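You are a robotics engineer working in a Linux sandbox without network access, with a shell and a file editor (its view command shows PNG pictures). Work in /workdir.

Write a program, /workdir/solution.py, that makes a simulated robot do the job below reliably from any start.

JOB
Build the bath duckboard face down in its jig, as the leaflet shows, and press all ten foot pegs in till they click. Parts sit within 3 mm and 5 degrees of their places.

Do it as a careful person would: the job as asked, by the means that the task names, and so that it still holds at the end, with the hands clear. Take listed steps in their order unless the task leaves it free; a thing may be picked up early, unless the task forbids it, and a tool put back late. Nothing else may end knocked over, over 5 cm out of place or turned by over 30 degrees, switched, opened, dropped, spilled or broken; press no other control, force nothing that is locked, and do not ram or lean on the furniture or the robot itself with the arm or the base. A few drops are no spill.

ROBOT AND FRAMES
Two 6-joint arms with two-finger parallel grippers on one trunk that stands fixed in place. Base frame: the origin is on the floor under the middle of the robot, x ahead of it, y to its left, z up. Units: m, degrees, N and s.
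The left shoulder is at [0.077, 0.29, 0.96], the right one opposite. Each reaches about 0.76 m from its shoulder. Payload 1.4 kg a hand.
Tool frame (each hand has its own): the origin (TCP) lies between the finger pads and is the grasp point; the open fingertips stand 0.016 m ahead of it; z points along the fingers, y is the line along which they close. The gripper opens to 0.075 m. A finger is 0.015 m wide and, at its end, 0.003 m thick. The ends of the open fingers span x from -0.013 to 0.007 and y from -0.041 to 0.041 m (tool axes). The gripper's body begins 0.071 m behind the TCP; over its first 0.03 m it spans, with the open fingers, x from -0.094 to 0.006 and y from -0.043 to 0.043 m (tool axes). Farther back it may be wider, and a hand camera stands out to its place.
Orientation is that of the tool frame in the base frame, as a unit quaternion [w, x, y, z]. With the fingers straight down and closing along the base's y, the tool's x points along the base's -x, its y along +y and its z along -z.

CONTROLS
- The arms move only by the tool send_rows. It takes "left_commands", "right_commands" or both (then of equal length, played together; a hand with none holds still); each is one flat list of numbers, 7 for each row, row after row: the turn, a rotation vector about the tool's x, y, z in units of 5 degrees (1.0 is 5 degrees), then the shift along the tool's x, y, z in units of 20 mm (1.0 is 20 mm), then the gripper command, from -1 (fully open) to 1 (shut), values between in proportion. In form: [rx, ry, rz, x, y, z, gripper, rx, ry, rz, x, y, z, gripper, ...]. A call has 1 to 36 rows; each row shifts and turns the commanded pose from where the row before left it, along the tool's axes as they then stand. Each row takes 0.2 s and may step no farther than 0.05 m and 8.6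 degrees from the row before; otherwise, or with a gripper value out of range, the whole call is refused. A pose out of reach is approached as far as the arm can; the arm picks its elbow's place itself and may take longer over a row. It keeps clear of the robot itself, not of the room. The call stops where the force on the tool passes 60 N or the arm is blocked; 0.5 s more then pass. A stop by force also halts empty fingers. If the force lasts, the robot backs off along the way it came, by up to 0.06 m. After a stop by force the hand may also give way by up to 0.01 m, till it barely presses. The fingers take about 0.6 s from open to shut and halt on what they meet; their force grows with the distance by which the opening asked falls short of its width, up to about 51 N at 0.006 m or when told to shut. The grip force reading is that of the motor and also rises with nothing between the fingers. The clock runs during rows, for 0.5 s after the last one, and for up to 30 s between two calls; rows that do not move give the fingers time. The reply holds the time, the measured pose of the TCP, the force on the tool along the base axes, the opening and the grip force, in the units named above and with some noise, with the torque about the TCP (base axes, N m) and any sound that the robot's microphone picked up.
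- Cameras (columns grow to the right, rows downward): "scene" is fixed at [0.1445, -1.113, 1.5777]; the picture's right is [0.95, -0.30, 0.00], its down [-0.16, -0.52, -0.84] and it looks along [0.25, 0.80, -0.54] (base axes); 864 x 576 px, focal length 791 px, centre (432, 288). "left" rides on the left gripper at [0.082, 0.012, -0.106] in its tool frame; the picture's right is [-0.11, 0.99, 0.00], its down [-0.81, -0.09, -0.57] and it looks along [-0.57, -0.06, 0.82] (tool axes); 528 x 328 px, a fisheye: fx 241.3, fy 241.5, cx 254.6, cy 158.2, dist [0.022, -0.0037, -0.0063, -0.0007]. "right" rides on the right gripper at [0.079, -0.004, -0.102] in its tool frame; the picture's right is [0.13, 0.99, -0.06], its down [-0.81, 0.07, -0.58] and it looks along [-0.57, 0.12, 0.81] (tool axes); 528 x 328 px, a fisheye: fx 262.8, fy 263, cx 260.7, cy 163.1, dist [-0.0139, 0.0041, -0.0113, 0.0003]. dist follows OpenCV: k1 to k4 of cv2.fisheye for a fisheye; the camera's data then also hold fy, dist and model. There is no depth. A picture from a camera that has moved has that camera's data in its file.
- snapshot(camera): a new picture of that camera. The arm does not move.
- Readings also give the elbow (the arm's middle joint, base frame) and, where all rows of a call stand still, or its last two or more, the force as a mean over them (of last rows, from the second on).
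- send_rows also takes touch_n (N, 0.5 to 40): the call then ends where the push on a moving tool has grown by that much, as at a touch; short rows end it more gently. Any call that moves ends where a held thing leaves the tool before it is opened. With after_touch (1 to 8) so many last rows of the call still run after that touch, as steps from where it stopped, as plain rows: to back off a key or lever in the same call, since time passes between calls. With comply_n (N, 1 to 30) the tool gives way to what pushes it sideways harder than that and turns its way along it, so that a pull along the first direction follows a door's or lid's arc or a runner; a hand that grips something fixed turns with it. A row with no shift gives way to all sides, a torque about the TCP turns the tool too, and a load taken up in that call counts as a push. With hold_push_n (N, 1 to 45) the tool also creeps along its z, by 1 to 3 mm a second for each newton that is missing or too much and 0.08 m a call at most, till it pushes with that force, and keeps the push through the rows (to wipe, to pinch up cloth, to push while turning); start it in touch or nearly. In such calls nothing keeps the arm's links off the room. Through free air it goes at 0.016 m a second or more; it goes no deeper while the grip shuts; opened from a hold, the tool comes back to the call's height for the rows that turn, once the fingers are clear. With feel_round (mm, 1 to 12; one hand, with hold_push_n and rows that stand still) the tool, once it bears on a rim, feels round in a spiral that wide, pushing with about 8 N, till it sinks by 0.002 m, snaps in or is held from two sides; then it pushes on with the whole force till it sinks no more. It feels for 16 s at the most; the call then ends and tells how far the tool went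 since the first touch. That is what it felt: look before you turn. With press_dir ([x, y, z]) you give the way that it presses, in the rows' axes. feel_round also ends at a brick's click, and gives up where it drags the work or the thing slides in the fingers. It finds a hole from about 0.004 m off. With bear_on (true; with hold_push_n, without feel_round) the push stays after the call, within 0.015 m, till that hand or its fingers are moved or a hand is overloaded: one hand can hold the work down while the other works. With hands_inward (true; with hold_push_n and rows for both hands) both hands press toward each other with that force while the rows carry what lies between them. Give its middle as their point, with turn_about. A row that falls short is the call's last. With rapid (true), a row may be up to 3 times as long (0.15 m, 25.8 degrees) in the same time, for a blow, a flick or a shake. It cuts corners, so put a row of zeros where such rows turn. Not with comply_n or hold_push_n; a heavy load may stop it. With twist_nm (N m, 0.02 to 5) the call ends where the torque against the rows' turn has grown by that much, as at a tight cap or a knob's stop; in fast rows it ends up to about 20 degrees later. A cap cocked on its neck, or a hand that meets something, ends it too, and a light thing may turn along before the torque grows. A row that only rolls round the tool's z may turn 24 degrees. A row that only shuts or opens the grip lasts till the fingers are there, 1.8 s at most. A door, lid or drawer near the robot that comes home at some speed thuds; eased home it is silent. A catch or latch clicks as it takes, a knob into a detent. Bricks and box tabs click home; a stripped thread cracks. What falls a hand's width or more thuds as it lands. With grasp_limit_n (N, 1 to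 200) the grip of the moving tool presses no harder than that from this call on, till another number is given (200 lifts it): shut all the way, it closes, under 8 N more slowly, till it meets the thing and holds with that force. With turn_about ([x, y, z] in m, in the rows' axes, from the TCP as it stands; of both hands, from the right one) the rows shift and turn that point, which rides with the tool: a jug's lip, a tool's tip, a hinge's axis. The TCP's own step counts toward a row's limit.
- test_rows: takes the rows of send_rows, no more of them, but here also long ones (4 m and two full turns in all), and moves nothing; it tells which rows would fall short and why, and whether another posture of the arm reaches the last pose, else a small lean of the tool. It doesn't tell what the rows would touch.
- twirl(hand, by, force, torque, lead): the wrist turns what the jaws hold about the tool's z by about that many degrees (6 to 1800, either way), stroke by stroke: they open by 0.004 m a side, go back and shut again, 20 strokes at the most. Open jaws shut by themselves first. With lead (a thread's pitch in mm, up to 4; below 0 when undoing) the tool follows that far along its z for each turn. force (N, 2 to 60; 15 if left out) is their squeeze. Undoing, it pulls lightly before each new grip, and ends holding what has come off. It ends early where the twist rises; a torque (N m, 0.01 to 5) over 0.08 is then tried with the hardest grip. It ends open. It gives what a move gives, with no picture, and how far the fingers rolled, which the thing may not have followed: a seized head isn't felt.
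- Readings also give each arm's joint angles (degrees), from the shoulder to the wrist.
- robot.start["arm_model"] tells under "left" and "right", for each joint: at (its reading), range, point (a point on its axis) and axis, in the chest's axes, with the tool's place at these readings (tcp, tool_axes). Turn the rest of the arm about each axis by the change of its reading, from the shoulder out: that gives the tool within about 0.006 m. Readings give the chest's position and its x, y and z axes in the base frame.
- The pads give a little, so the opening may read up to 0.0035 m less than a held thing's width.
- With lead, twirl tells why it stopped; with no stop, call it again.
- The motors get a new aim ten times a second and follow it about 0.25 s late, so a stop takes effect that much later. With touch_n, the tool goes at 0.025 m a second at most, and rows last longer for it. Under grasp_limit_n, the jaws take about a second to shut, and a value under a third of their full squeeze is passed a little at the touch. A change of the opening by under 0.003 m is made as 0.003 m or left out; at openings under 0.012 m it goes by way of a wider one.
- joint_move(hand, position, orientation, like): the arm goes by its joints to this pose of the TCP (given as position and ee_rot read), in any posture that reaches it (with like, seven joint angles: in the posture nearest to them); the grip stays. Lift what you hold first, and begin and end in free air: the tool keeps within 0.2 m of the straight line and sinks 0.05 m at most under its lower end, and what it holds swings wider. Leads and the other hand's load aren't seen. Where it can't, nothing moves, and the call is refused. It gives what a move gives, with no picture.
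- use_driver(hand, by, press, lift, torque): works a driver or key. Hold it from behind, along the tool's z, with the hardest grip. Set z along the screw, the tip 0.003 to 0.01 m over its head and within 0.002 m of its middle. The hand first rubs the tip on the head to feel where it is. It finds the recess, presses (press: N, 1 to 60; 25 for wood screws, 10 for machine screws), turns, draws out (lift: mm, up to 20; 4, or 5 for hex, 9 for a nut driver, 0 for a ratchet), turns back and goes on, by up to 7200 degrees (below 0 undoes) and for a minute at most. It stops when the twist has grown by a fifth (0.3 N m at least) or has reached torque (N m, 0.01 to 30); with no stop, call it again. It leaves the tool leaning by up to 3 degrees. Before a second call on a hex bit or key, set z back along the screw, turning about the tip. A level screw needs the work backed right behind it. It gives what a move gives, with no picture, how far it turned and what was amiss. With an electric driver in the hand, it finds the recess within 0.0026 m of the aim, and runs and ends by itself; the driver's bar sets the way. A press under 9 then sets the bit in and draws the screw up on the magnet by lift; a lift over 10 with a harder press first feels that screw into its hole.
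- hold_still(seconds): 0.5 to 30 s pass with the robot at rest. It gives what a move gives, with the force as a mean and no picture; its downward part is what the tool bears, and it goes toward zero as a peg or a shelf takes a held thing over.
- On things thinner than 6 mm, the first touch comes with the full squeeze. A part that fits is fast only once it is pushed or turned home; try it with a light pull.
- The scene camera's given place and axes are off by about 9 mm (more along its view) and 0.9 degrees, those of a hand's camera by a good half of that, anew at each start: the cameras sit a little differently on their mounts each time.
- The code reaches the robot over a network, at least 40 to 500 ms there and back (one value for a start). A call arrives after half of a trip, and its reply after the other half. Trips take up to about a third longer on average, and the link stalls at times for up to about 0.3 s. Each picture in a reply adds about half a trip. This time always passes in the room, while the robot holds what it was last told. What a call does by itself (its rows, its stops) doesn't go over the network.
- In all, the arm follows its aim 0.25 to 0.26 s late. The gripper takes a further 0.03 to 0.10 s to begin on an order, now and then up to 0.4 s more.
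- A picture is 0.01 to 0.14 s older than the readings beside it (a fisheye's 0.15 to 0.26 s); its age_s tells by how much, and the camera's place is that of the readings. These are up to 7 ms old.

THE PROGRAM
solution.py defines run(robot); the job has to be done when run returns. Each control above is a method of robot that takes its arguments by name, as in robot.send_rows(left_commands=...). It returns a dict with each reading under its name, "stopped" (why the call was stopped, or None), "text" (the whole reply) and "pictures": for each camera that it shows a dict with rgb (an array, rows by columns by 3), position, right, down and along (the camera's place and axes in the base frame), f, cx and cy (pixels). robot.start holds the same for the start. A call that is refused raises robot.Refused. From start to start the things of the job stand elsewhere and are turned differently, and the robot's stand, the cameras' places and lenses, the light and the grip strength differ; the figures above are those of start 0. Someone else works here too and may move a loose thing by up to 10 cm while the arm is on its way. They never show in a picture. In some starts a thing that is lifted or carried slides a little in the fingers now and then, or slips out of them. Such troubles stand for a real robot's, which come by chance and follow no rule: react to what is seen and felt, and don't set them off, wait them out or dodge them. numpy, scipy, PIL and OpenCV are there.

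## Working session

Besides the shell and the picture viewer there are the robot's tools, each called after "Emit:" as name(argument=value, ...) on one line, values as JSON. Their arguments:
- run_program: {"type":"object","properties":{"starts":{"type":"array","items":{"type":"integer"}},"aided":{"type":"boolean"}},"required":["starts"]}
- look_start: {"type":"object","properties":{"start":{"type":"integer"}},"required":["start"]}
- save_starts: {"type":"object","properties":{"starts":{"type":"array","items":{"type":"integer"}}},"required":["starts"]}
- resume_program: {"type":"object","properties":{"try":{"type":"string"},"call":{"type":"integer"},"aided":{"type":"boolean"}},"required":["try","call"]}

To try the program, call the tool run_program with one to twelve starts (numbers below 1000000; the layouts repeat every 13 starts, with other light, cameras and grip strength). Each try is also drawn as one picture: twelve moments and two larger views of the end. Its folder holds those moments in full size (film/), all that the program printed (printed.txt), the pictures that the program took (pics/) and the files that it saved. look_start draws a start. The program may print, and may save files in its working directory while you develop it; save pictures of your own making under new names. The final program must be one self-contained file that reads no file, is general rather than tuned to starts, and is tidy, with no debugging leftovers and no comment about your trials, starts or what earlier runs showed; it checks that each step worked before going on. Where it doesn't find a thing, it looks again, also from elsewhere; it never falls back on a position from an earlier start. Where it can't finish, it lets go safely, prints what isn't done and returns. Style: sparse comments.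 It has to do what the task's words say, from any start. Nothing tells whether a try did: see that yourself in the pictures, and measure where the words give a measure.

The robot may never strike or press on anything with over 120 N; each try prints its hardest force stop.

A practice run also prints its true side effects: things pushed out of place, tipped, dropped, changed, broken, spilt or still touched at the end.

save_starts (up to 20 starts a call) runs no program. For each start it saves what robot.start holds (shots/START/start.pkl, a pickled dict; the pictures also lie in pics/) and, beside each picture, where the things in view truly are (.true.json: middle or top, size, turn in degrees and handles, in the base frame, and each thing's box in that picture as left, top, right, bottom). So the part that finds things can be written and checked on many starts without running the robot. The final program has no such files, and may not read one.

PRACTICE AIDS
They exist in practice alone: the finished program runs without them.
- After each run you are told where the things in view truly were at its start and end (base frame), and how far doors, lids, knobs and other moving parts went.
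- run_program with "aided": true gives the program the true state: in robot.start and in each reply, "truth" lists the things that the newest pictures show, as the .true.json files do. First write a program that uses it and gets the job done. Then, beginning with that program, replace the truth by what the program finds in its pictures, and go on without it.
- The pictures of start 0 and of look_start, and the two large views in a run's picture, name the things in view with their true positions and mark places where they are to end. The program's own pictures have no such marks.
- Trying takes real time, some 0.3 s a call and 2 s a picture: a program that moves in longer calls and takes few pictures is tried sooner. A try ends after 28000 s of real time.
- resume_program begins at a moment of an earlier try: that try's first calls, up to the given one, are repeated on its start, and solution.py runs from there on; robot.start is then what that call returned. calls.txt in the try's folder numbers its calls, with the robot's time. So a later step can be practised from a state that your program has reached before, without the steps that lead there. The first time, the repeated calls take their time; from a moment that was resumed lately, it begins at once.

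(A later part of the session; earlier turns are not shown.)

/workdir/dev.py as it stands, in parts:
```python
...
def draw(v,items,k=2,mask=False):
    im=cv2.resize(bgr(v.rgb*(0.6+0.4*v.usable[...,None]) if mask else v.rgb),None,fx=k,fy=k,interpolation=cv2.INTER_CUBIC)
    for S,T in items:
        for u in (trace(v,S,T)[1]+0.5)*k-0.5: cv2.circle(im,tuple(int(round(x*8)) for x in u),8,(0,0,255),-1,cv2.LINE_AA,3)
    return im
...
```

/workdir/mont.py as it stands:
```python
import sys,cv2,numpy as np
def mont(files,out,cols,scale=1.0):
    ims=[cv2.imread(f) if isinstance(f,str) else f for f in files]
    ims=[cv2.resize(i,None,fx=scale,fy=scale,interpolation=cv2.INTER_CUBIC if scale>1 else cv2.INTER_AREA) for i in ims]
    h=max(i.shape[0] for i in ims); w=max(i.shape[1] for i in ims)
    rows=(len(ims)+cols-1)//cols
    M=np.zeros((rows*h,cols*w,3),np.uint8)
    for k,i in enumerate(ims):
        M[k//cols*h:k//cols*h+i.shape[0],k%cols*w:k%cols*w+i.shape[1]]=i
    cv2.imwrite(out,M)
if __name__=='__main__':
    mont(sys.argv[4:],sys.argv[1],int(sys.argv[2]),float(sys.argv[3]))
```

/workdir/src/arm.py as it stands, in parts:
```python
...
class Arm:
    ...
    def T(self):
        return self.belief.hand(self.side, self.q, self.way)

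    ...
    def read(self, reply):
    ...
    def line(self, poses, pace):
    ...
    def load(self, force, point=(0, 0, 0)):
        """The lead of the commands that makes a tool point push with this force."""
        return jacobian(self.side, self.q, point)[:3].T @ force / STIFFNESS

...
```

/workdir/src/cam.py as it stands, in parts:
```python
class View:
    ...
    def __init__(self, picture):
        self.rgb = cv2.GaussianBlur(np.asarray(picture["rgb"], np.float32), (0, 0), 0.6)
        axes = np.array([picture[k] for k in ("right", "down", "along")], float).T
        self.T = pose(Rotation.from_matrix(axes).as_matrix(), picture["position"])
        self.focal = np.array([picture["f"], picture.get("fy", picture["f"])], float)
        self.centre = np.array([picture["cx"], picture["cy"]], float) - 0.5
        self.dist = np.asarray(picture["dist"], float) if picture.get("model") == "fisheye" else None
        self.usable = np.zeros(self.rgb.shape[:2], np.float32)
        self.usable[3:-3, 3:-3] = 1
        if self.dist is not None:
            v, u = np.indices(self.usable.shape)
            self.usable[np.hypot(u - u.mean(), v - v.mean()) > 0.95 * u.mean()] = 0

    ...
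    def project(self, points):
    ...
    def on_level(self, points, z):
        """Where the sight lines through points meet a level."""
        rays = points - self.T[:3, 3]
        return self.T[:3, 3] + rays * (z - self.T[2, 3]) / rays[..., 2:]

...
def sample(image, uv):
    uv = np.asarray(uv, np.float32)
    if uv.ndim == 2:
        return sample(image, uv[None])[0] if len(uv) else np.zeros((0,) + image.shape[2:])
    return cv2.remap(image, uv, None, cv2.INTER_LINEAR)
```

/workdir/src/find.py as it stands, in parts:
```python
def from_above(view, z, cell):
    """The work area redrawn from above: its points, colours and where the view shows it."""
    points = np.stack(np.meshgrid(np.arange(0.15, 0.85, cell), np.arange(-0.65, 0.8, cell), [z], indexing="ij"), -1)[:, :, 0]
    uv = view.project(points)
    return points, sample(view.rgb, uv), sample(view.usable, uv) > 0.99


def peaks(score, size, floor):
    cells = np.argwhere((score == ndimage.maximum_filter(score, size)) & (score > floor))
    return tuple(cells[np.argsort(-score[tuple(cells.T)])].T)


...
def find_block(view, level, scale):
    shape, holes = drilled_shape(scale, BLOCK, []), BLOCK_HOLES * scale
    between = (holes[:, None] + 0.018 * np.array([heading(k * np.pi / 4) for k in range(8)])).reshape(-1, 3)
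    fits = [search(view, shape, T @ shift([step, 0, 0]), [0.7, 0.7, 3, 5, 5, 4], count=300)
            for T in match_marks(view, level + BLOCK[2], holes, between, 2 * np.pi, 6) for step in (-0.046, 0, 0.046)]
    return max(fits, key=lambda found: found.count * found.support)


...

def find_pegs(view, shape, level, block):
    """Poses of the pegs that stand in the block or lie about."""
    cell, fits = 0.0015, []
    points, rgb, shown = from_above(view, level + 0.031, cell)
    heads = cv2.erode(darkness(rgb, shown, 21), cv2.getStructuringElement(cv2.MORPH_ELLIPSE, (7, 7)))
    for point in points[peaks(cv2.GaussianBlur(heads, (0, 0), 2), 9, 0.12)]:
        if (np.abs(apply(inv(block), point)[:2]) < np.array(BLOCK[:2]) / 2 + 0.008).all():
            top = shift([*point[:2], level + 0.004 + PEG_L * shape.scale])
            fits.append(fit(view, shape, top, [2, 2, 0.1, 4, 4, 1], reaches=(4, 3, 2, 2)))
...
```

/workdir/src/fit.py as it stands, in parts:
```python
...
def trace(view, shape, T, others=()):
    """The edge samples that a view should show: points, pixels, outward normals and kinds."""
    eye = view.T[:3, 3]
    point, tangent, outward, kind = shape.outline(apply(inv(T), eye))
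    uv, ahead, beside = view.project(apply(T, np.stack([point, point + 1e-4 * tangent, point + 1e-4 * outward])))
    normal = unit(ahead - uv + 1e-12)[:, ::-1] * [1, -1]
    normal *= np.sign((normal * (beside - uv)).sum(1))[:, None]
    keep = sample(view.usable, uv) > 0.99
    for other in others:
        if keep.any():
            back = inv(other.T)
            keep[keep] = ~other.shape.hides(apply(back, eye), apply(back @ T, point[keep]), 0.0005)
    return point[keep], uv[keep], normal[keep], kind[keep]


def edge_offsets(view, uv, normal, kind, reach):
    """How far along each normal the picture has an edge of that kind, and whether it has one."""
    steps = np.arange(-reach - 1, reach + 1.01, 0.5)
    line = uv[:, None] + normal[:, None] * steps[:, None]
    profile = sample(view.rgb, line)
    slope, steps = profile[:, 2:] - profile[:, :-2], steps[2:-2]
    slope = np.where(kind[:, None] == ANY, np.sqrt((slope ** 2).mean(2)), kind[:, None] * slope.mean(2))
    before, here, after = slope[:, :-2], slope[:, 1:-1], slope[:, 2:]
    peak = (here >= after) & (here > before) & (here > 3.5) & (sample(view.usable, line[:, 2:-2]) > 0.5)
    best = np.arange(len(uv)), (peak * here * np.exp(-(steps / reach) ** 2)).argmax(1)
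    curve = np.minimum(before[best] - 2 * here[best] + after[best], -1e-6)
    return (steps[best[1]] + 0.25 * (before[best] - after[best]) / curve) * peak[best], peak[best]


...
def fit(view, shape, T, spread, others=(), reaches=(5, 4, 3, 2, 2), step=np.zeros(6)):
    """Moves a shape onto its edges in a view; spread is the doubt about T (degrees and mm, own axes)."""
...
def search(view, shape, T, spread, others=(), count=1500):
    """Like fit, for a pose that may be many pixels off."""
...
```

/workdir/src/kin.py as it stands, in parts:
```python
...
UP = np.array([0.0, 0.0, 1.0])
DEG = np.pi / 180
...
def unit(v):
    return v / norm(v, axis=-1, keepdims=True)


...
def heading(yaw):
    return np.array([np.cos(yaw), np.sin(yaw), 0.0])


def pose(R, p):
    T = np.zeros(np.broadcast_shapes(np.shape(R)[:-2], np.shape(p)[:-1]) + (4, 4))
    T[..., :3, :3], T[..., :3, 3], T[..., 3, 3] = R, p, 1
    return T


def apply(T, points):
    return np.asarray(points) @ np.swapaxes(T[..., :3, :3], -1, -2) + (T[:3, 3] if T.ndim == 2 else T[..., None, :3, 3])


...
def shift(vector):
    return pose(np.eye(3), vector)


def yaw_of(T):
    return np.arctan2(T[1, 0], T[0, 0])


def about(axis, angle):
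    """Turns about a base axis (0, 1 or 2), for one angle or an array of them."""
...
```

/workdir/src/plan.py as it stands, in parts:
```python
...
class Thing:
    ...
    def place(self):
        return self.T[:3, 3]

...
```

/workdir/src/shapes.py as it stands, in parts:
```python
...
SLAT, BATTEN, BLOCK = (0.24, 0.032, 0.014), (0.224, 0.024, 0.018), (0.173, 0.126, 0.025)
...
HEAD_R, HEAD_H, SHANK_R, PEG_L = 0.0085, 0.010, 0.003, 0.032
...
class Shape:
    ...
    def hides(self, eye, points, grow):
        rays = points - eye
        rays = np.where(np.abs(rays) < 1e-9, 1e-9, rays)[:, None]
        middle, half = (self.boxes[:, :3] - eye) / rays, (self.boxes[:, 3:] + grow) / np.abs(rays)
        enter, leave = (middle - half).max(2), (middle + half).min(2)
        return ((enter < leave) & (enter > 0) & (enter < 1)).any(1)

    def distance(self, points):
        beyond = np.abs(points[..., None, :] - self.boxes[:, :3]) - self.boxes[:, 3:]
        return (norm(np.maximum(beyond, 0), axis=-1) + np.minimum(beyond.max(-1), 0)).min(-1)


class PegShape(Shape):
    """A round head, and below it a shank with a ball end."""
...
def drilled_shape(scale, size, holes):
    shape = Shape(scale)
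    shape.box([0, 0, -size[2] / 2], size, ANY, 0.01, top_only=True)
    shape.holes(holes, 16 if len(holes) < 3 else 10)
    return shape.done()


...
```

View /workdir/v/a.png

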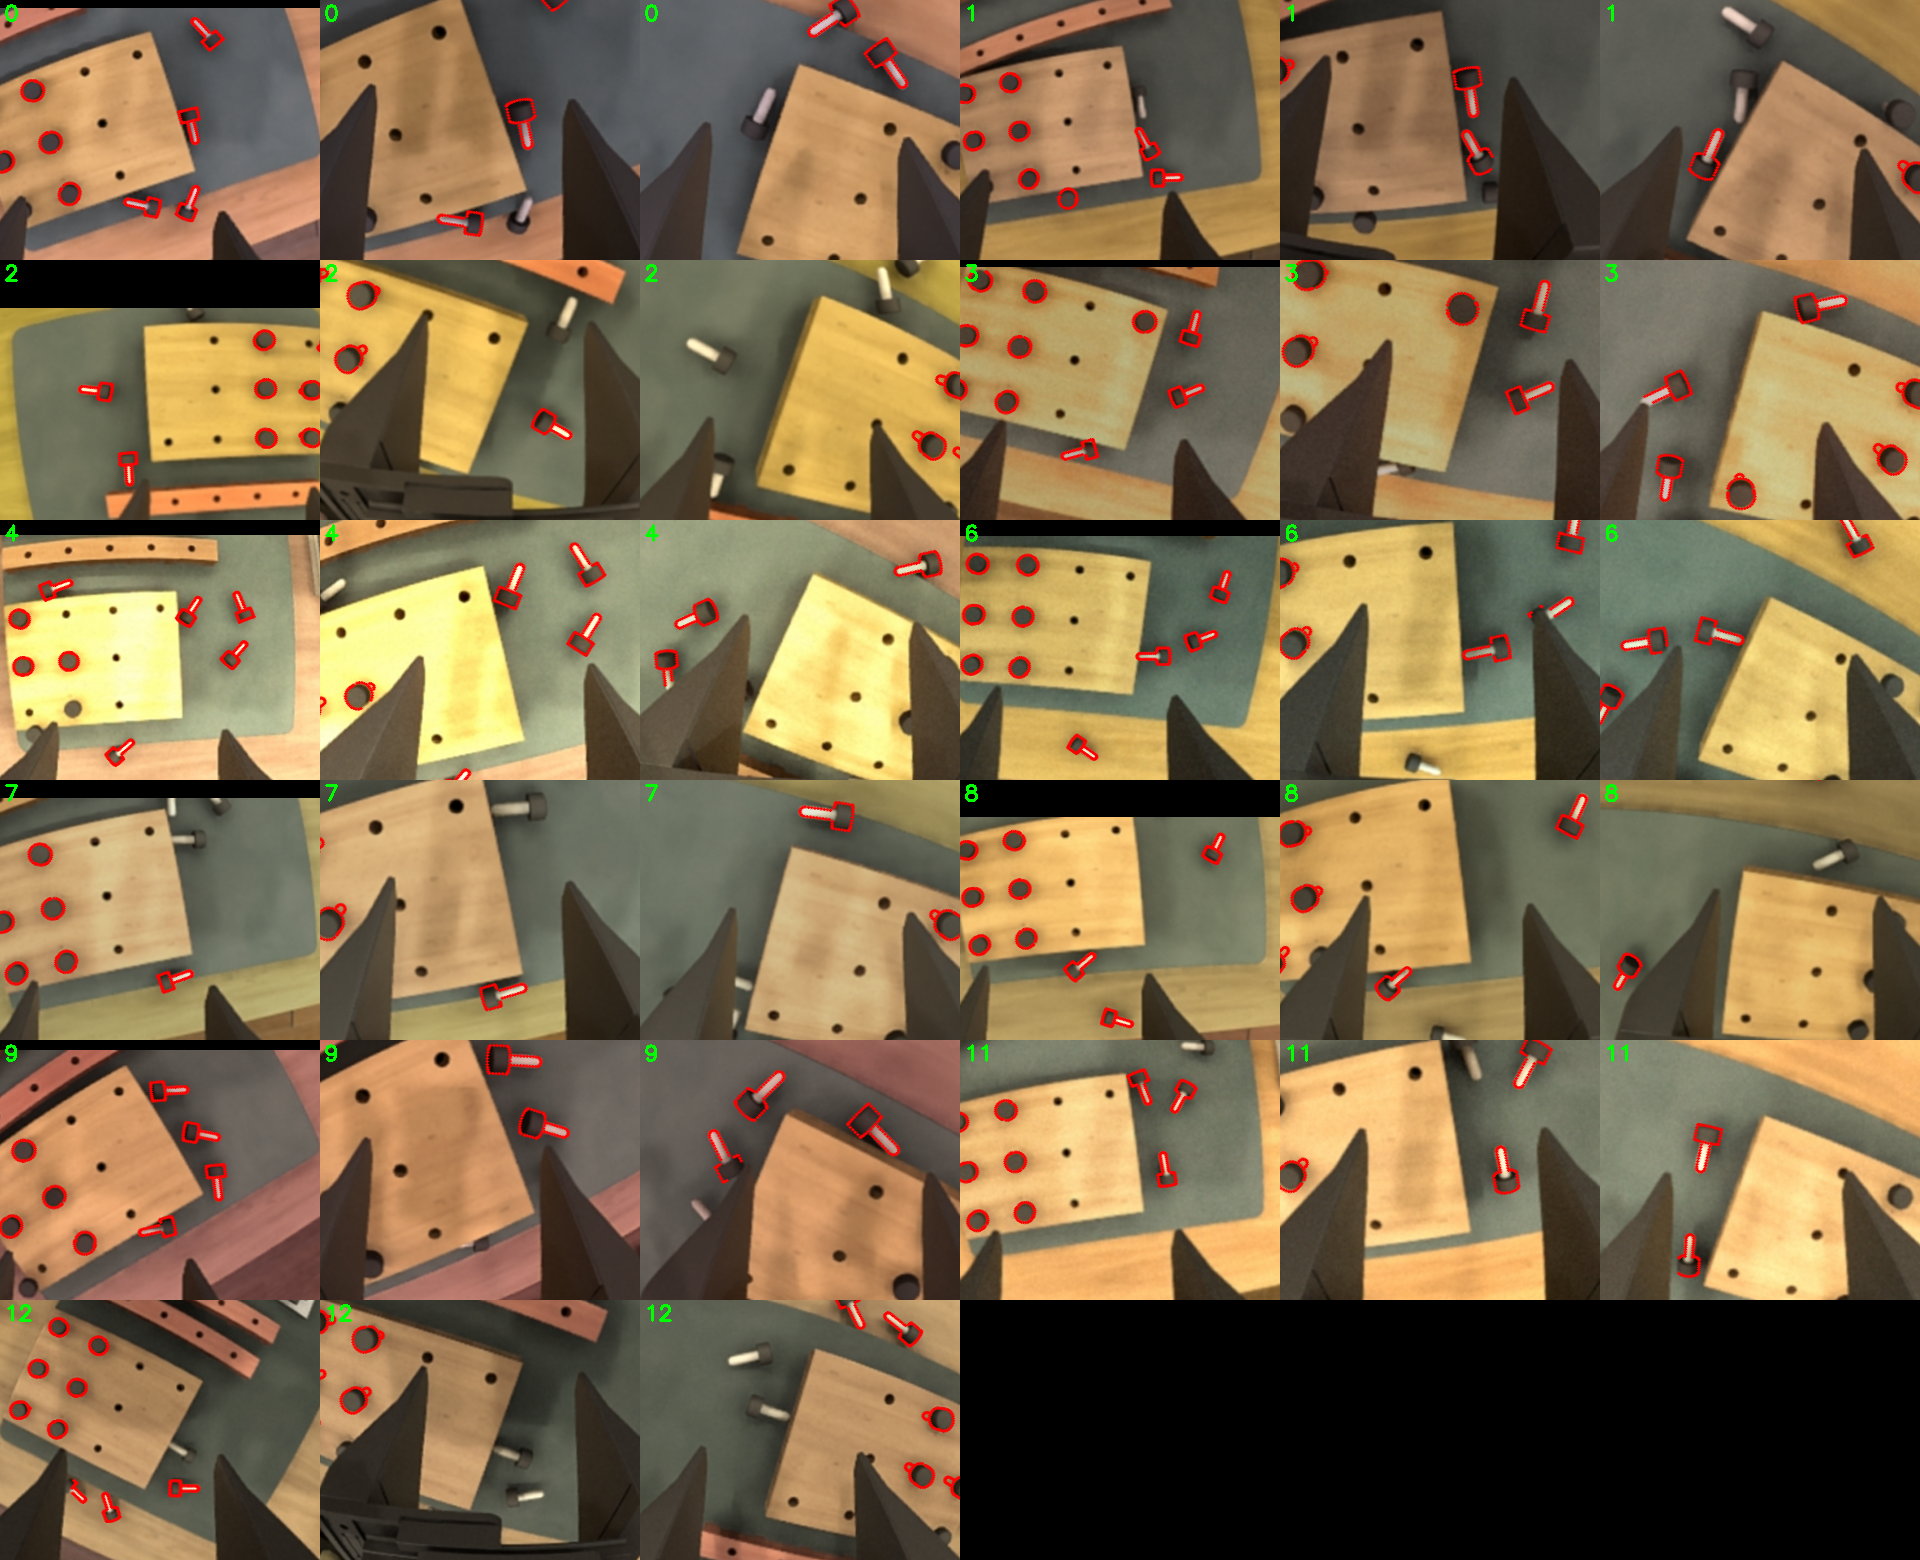

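```bash
cd /workdir && python - <<'E'
p='src/find.py'; s=open(p).read()
s=s[:s.index('def find_pegs')]+'''def round_heads(view, z):
    """Where a view has dark round things of the size of a peg's head."""
    cell = 0.0015
    points, rgb, shown = from_above(view, z, cell)
    green = cv2.GaussianBlur(np.log(rgb[..., 1] + 10), (0, 0), 1.0)
    slope = np.array(np.gradient(green))
    slope *= shown / (norm(slope, axis=0) + 0.015)
    outward = np.mgrid[-8:9, -8:9] * cell
    radius = norm(outward, axis=0) + 1e-9
    ring = np.exp(-((radius - HEAD_R) / 0.0012) ** 2)
    score = sum(cv2.filter2D(part, -1, axis / radius * ring / ring.sum()) for part, axis in zip(slope, outward))
    return points[peaks(score * shown, 7, 0.45)][:60]


def pale_shanks(view, z):
    """Middles and directions of short pale bars with something dark at an end."""
    cell = 0.0015
    points, rgb, shown = from_above(view, z, cell)
    blue, grey = (cv2.GaussianBlur(np.log(channel + 10), (0, 0), 0.8) for channel in (rgb[..., 2], rgb.mean(2)))
    cells = np.argwhere(cv2.morphologyEx(blue, cv2.MORPH_TOPHAT, np.ones((7, 7), np.uint8)) * shown > 0.15)[:20000]
    score, yaws = np.zeros(shown.shape), np.zeros(shown.shape)
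    for yaw in np.arange(36 * bool(len(cells))) * 10 * DEG:
        def at(image, spots):
            offsets = np.array(spots) * 0.001 / cell @ about(2, yaw)[:2, :2].T
            return sample(image, (cells + offsets[:, None])[..., ::-1])
        along = [(-6, 0), (0, 0), (6, 0)]
        beside = np.sort(at(blue, [(-4, 7), (5, 7), (-4, -7), (5, -7), (16, 0)]), 0)[-3:].mean(0)
        head = at(grey, [(-15, 0), (-15, 4), (-15, -4)]).mean(0)
        here = np.minimum(at(blue, along).min(0) - beside, at(grey, along).min(0) - head - 0.2)
        better = here > score[tuple(cells.T)]
        score[tuple(cells[better].T)], yaws[tuple(cells[better].T)] = here[better], yaw
    best = peaks(score, 9, 0.15)
    return list(zip(points[best], yaws[best]))[:20]


def resting(view, point, height, things, floor):
    """Where the sight line through a point is that high over the first top that it meets."""
    for thing in sorted(things, key=lambda thing: -thing.place[2]):
        spot = view.on_level(point, thing.place[2] + height)
        if thing.shape.distance(apply(inv(thing.T), spot - height * UP)) < 0.001:
            return spot
    return view.on_level(point, floor + height)


def lying(head, yaw, scale):
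    return pose(about(2, yaw) @ about(1, -np.pi / 2), head - scale * HEAD_H / 2 * heading(yaw))


def peg_merit(view, shape, found, things):
    """How well a fitted peg shows: its edges, an evenly dark head and a pale shank."""
    eye = view.T[:3, 3]

    def shades(points):
        hidden = [thing.shape.hides(apply(inv(thing.T), eye), apply(inv(thing.T), points), 0.0005) for thing in things]
        uv = view.project(points)
        return np.log(sample(view.rgb, uv)[(sample(view.usable, uv) > 0.99) & ~np.any(hidden, 0)].mean(1) + 10)

    middle = apply(found.T, -HEAD_H / 2 * UP)
    across = unit(np.cross(middle - eye, view.T[:3, 0]))
    circle = about(2, np.arange(12) * 30 * DEG)[:, :2, 0] @ [across, np.cross(unit(middle - eye), across)]
    head, ground = shades(middle + np.r_[0.0055 * circle, 0.003 * circle]), shades(middle + 0.0125 * circle + 0.02 * unit(eye - middle))
    shank = shades(apply(found.T, np.outer([-0.028, -0.024, -0.02], UP) * shape.scale))
    if len(head) < 12 or len(ground) < 5 or found.count < 18:
        return 0.0
    dark = np.percentile(head, 85 if found.T[2, 2] > -0.7 else 35)
    pale = 1.0 if found.T[2, 2] > 0.7 else np.median(shank) - dark if len(shank) else 0.0
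    STAT.append((np.percentile(ground, 80) - dark, pale, dark))
    return found.support * min(pale / 0.45, (np.percentile(ground, 80) - dark + 0.3 * (abs(found.T[2, 2]) < 0.7)) / 0.35, 1)


def find_pegs(view, shape, level, block, things):
    """Merits and fits of the pegs that stand at the block, lie about or stand on their heads."""
    s, guesses = shape.scale, []
    for point, yaw in pale_shanks(view, level + 0.008):
        middle = resting(view, point, s * HEAD_R, things, level)
        guesses += [lying(middle - 0.016 * s * heading(way), way, s) for way in (yaw, yaw + np.pi)]
    for point in round_heads(view, level + 0.015):
        top = view.on_level(point, level + 0.004 + s * (PEG_L - HEAD_H / 2)) + s * HEAD_H / 2 * UP
        if block.shape.distance(apply(inv(block.T), top) * [1, 1, 0]) < 0.008:
            guesses.append(shift(top))
        guesses.append(pose(about(0, np.pi), resting(view, point, s * HEAD_H / 2, things, level) - s * HEAD_H / 2 * UP))
    fits = [fit(view, shape, T, [8 if T[2, 0] else 2, 3, 0.1, 3, 3, 3], things, (4, 3, 2, 2)) for T in guesses]
    rated, kept = [(peg_merit(view, shape, found, things), found, STAT[-1:]) for found in fits], []
    for merit, found, st in sorted(rated, key=lambda entry: -entry[0] ** 2 * entry[1].count):
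        pixels = view.project(apply(found.T, np.outer([-0.005, -0.005 if found.T[2, 2] > 0.7 else -0.02], UP)))
        if merit > 0.5 and all(norm(pixels - other[2], axis=1).min() > 6 for other in kept):
            kept.append((merit, found, pixels, st))
    return kept
STAT=[]
'''
open(p,'w').write(s)
p='src/cam.py'; s=open(p).read()
s=s.replace('''        axes = np.array([picture''','''        self.faintest = 1 + 2 * np.percentile(np.abs(self.rgb[:, 1:] - self.rgb[:, :-1]).mean(2), 50)
        axes = np.array([picture''')
open(p,'w').write(s)
p='src/fit.py'; s=open(p).read(); s=s.replace('(here > 3.5)','(here > view.faintest)'); open(p,'w').write(s)
E
cat > t12.py <<'E'
from dev import *
import dev,time
cal=pickle.load(open('cal.pkl','rb'));ims=[];O=[]
for s,(B,views) in cal.items():
    for v,*_ in views: v.faintest= 1 + 2 * np.percentile(np.abs(v.rgb[:, 1:] - v.rgb[:, :-1]).mean(2), 50)
    sc=B.scale-.005; b=find_block(views[11][0],B.level,B.scale); S=PegShape(sc); BS=drilled_shape(B.scale,BLOCK,[]); line=[]
    for k in (11,13,14):
        v=views[k][0]; f=search(v,BS,b.T,[.7,.7,3,5,5,5]); t0=time.time(); blk=Thing('block',BS,f.T)
        P=find_pegs(v,S,B.level,blk,[blk])
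        line.append(f'| {len(P)}')
        im=draw(v,[(S,p[1].T) for p in P],1.3)
        for p in P: cv2.putText(im,f'{p[0]*100:.0f}'+'ULD'[int(round(1-p[1].T[2,2]))],tuple(np.int32(p[2][0]*1.3+[8,-8]).tolist()),0,.4,(255,255,0),1)
        c=np.int32(v.project(f.T[:3,3]+[.07,-.02,-.02])*1.3); im=np.pad(im,((200,200),(200,200),(0,0)))[c[1]+70:c[1]+330,c[0]+40:c[0]+360].copy(); cv2.putText(im,str(s),(4,20),0,.7,(0,255,0),2); ims.append(im)
    print(s,*line,round(time.time()-t0,1),v.faintest)
mont(ims,'v/a.png',6,1)
E
python t12.py
```

```text
0 | 8 | 6 | 5 0.4 2.346939
1 | 3 | 4 | 7 0.5 2.5626438
2 | 8 | 9 | 8 0.5 2.5229225
3 | 12 | 8 | 7 0.6 3.492841
4 | 10 | 8 | 5 0.4 3.6503499
6 | 10 | 5 | 6 0.4 3.937574
7 | 9 | 7 | 3 0.5 2.3574471
8 | 9 | 10 | 5 0.5 2.436536
9 | 10 | 4 | 4 0.4 2.4523163
11 | 7 | 7 | 4 0.4 3.5700657
12 | 11 | 7 | 10 0.5 2.7042987
```

View /workdir/v/a.png

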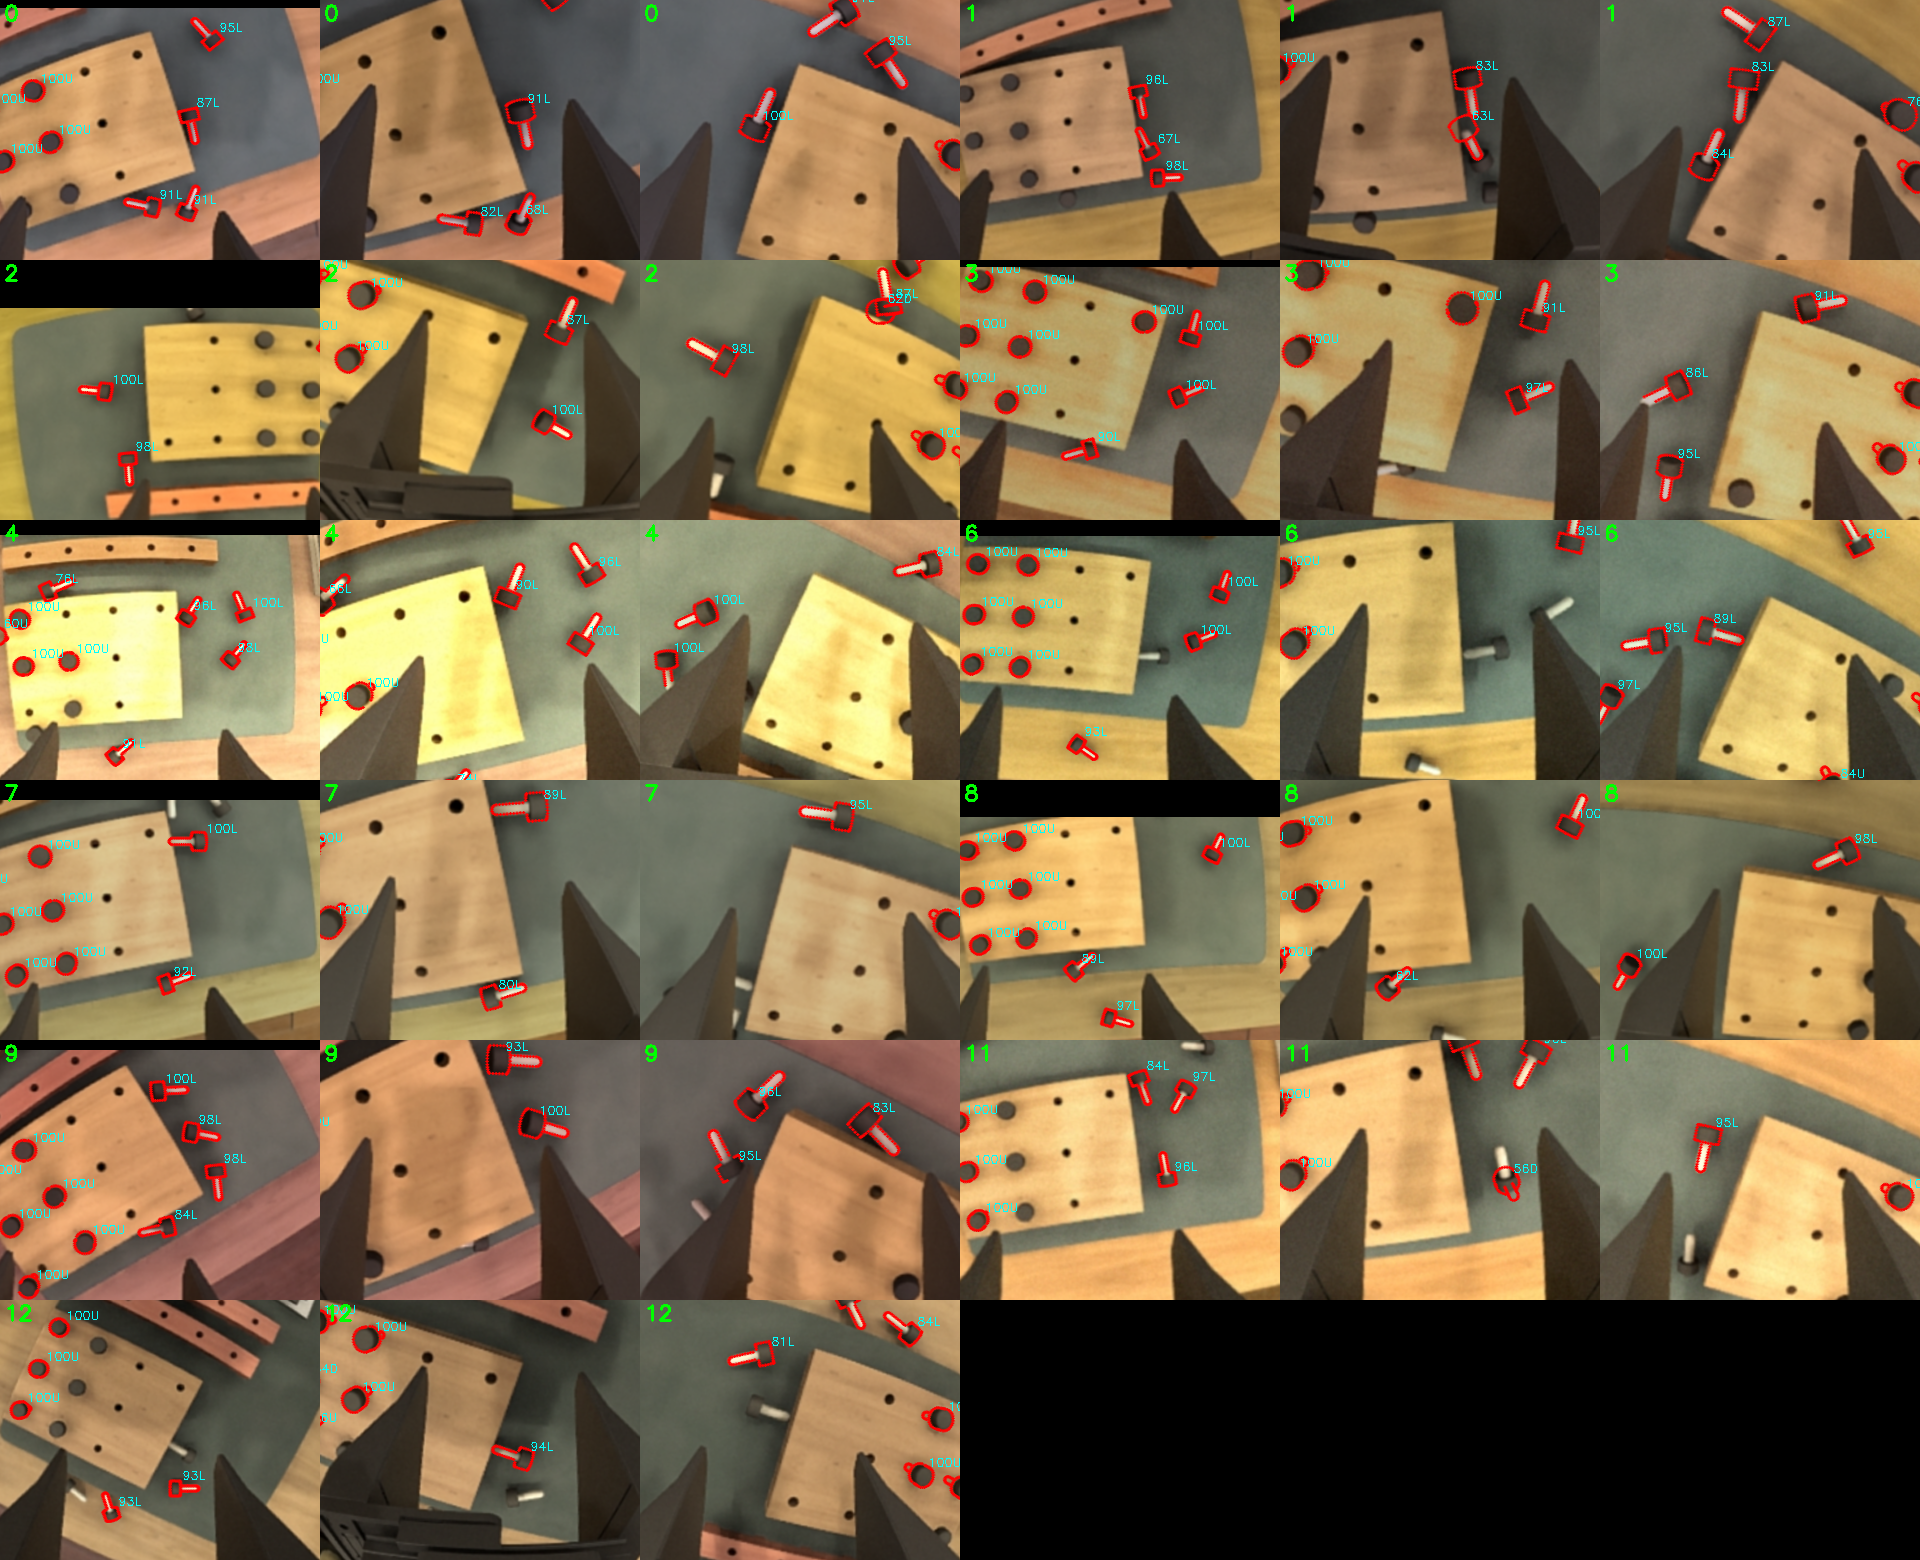

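```bash
cd /workdir && python - <<'E'
p='src/fit.py'; s=open(p).read(); s=s.replace('point[keep]), 0.0005)','point[keep]), [0.0005, 0.0005, -0.001])'); open(p,'w').write(s)
p='src/find.py'; s=open(p).read(); s=s.replace('[8 if T[2, 0] else 2, 3, 0.1, 3, 3, 3]','[8, 4, 0.1, 3, 3, 3] if abs(T[2, 2]) < 0.7 else [2, 2, 0.1, 4, 4, 1]').replace("yaws[best]))[:20]","yaws[best]))[:60]"); open(p,'w').write(s)
E
cat > t12.py <<'E'
from dev import *
import dev,time
cal=pickle.load(open('cal.pkl','rb'));ims=[];O=[]
for s,(B,views) in cal.items():
    for v,*_ in views: v.faintest= 1 + 2 * np.percentile(np.abs(v.rgb[:, 1:] - v.rgb[:, :-1]).mean(2), 50)
    sc=B.scale-.005; b=find_block(views[11][0],B.level,B.scale); S=PegShape(sc); BS=drilled_shape(B.scale,BLOCK,[]); line=[]
    for k in (11,12,13,14,0):
        v=views[k][0]; f=search(v,BS,b.T,[.7,.7,3,5,5,5]); t0=time.time(); blk=Thing('block',BS,pose(about(2,yaw_of(f.T)),v.on_level(f.T[:3,3],B.level+.025*sc)))
        P=find_pegs(v,S,B.level,blk,[blk])
        line.append(f'| {len(P)}')
        im=np.pad(draw(v,[],1.5),((50,50),(50,50),(0,0)))
        for p in P:
            if p[0]<.9 or p[1].T[2,2]<-.7:
                c=np.int32(p[2].mean(0)*1.5)+50; a=im[c[1]-45:c[1]+45,c[0]-45:c[0]+45].copy()
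                for u in np.int32(trace(v,S,p[1].T,[blk])[1][::2]*1.5+.75)+50-c+45: a[u[1]%90,u[0]%90]=(0,0,255)
                cv2.putText(a,f'{p[0]*100:.0f}'+'ULD'[int(round(1-p[1].T[2,2]))]+f' {s}/{k} {p[1].count}',(1,10),0,.35,(255,255,0),1);cv2.putText(a,'%.1f %.1f %.1f'%p[3][0],(1,87),0,.35,(255,255,0),1); ims.append((p[0],a))
    print(s,*line,round(time.time()-t0,1))
mont([a for _,a in sorted(ims,key=lambda e:-e[0])],'v/a.png',17,1.25)
E
python t12.py
```

```text
0 | 9 | 7 | 5 | 4 | 17 1.0
1 | 8 | 9 | 5 | 5 | 11 1.0
2 | 12 | 11 | 8 | 7 | 20 1.1
3 | 12 | 10 | 9 | 8 | 19 1.0
4 | 11 | 8 | 8 | 3 | 16 1.1
6 | 10 | 8 | 6 | 7 | 16 1.1
7 | 9 | 9 | 7 | 3 | 18 0.8
8 | 9 | 10 | 9 | 4 | 9 1.0
9 | 11 | 8 | 4 | 4 | 17 1.1
11 | 10 | 8 | 7 | 4 | 2 0.9
12 | 12 | 10 | 9 | 8 | 15 1.0
```

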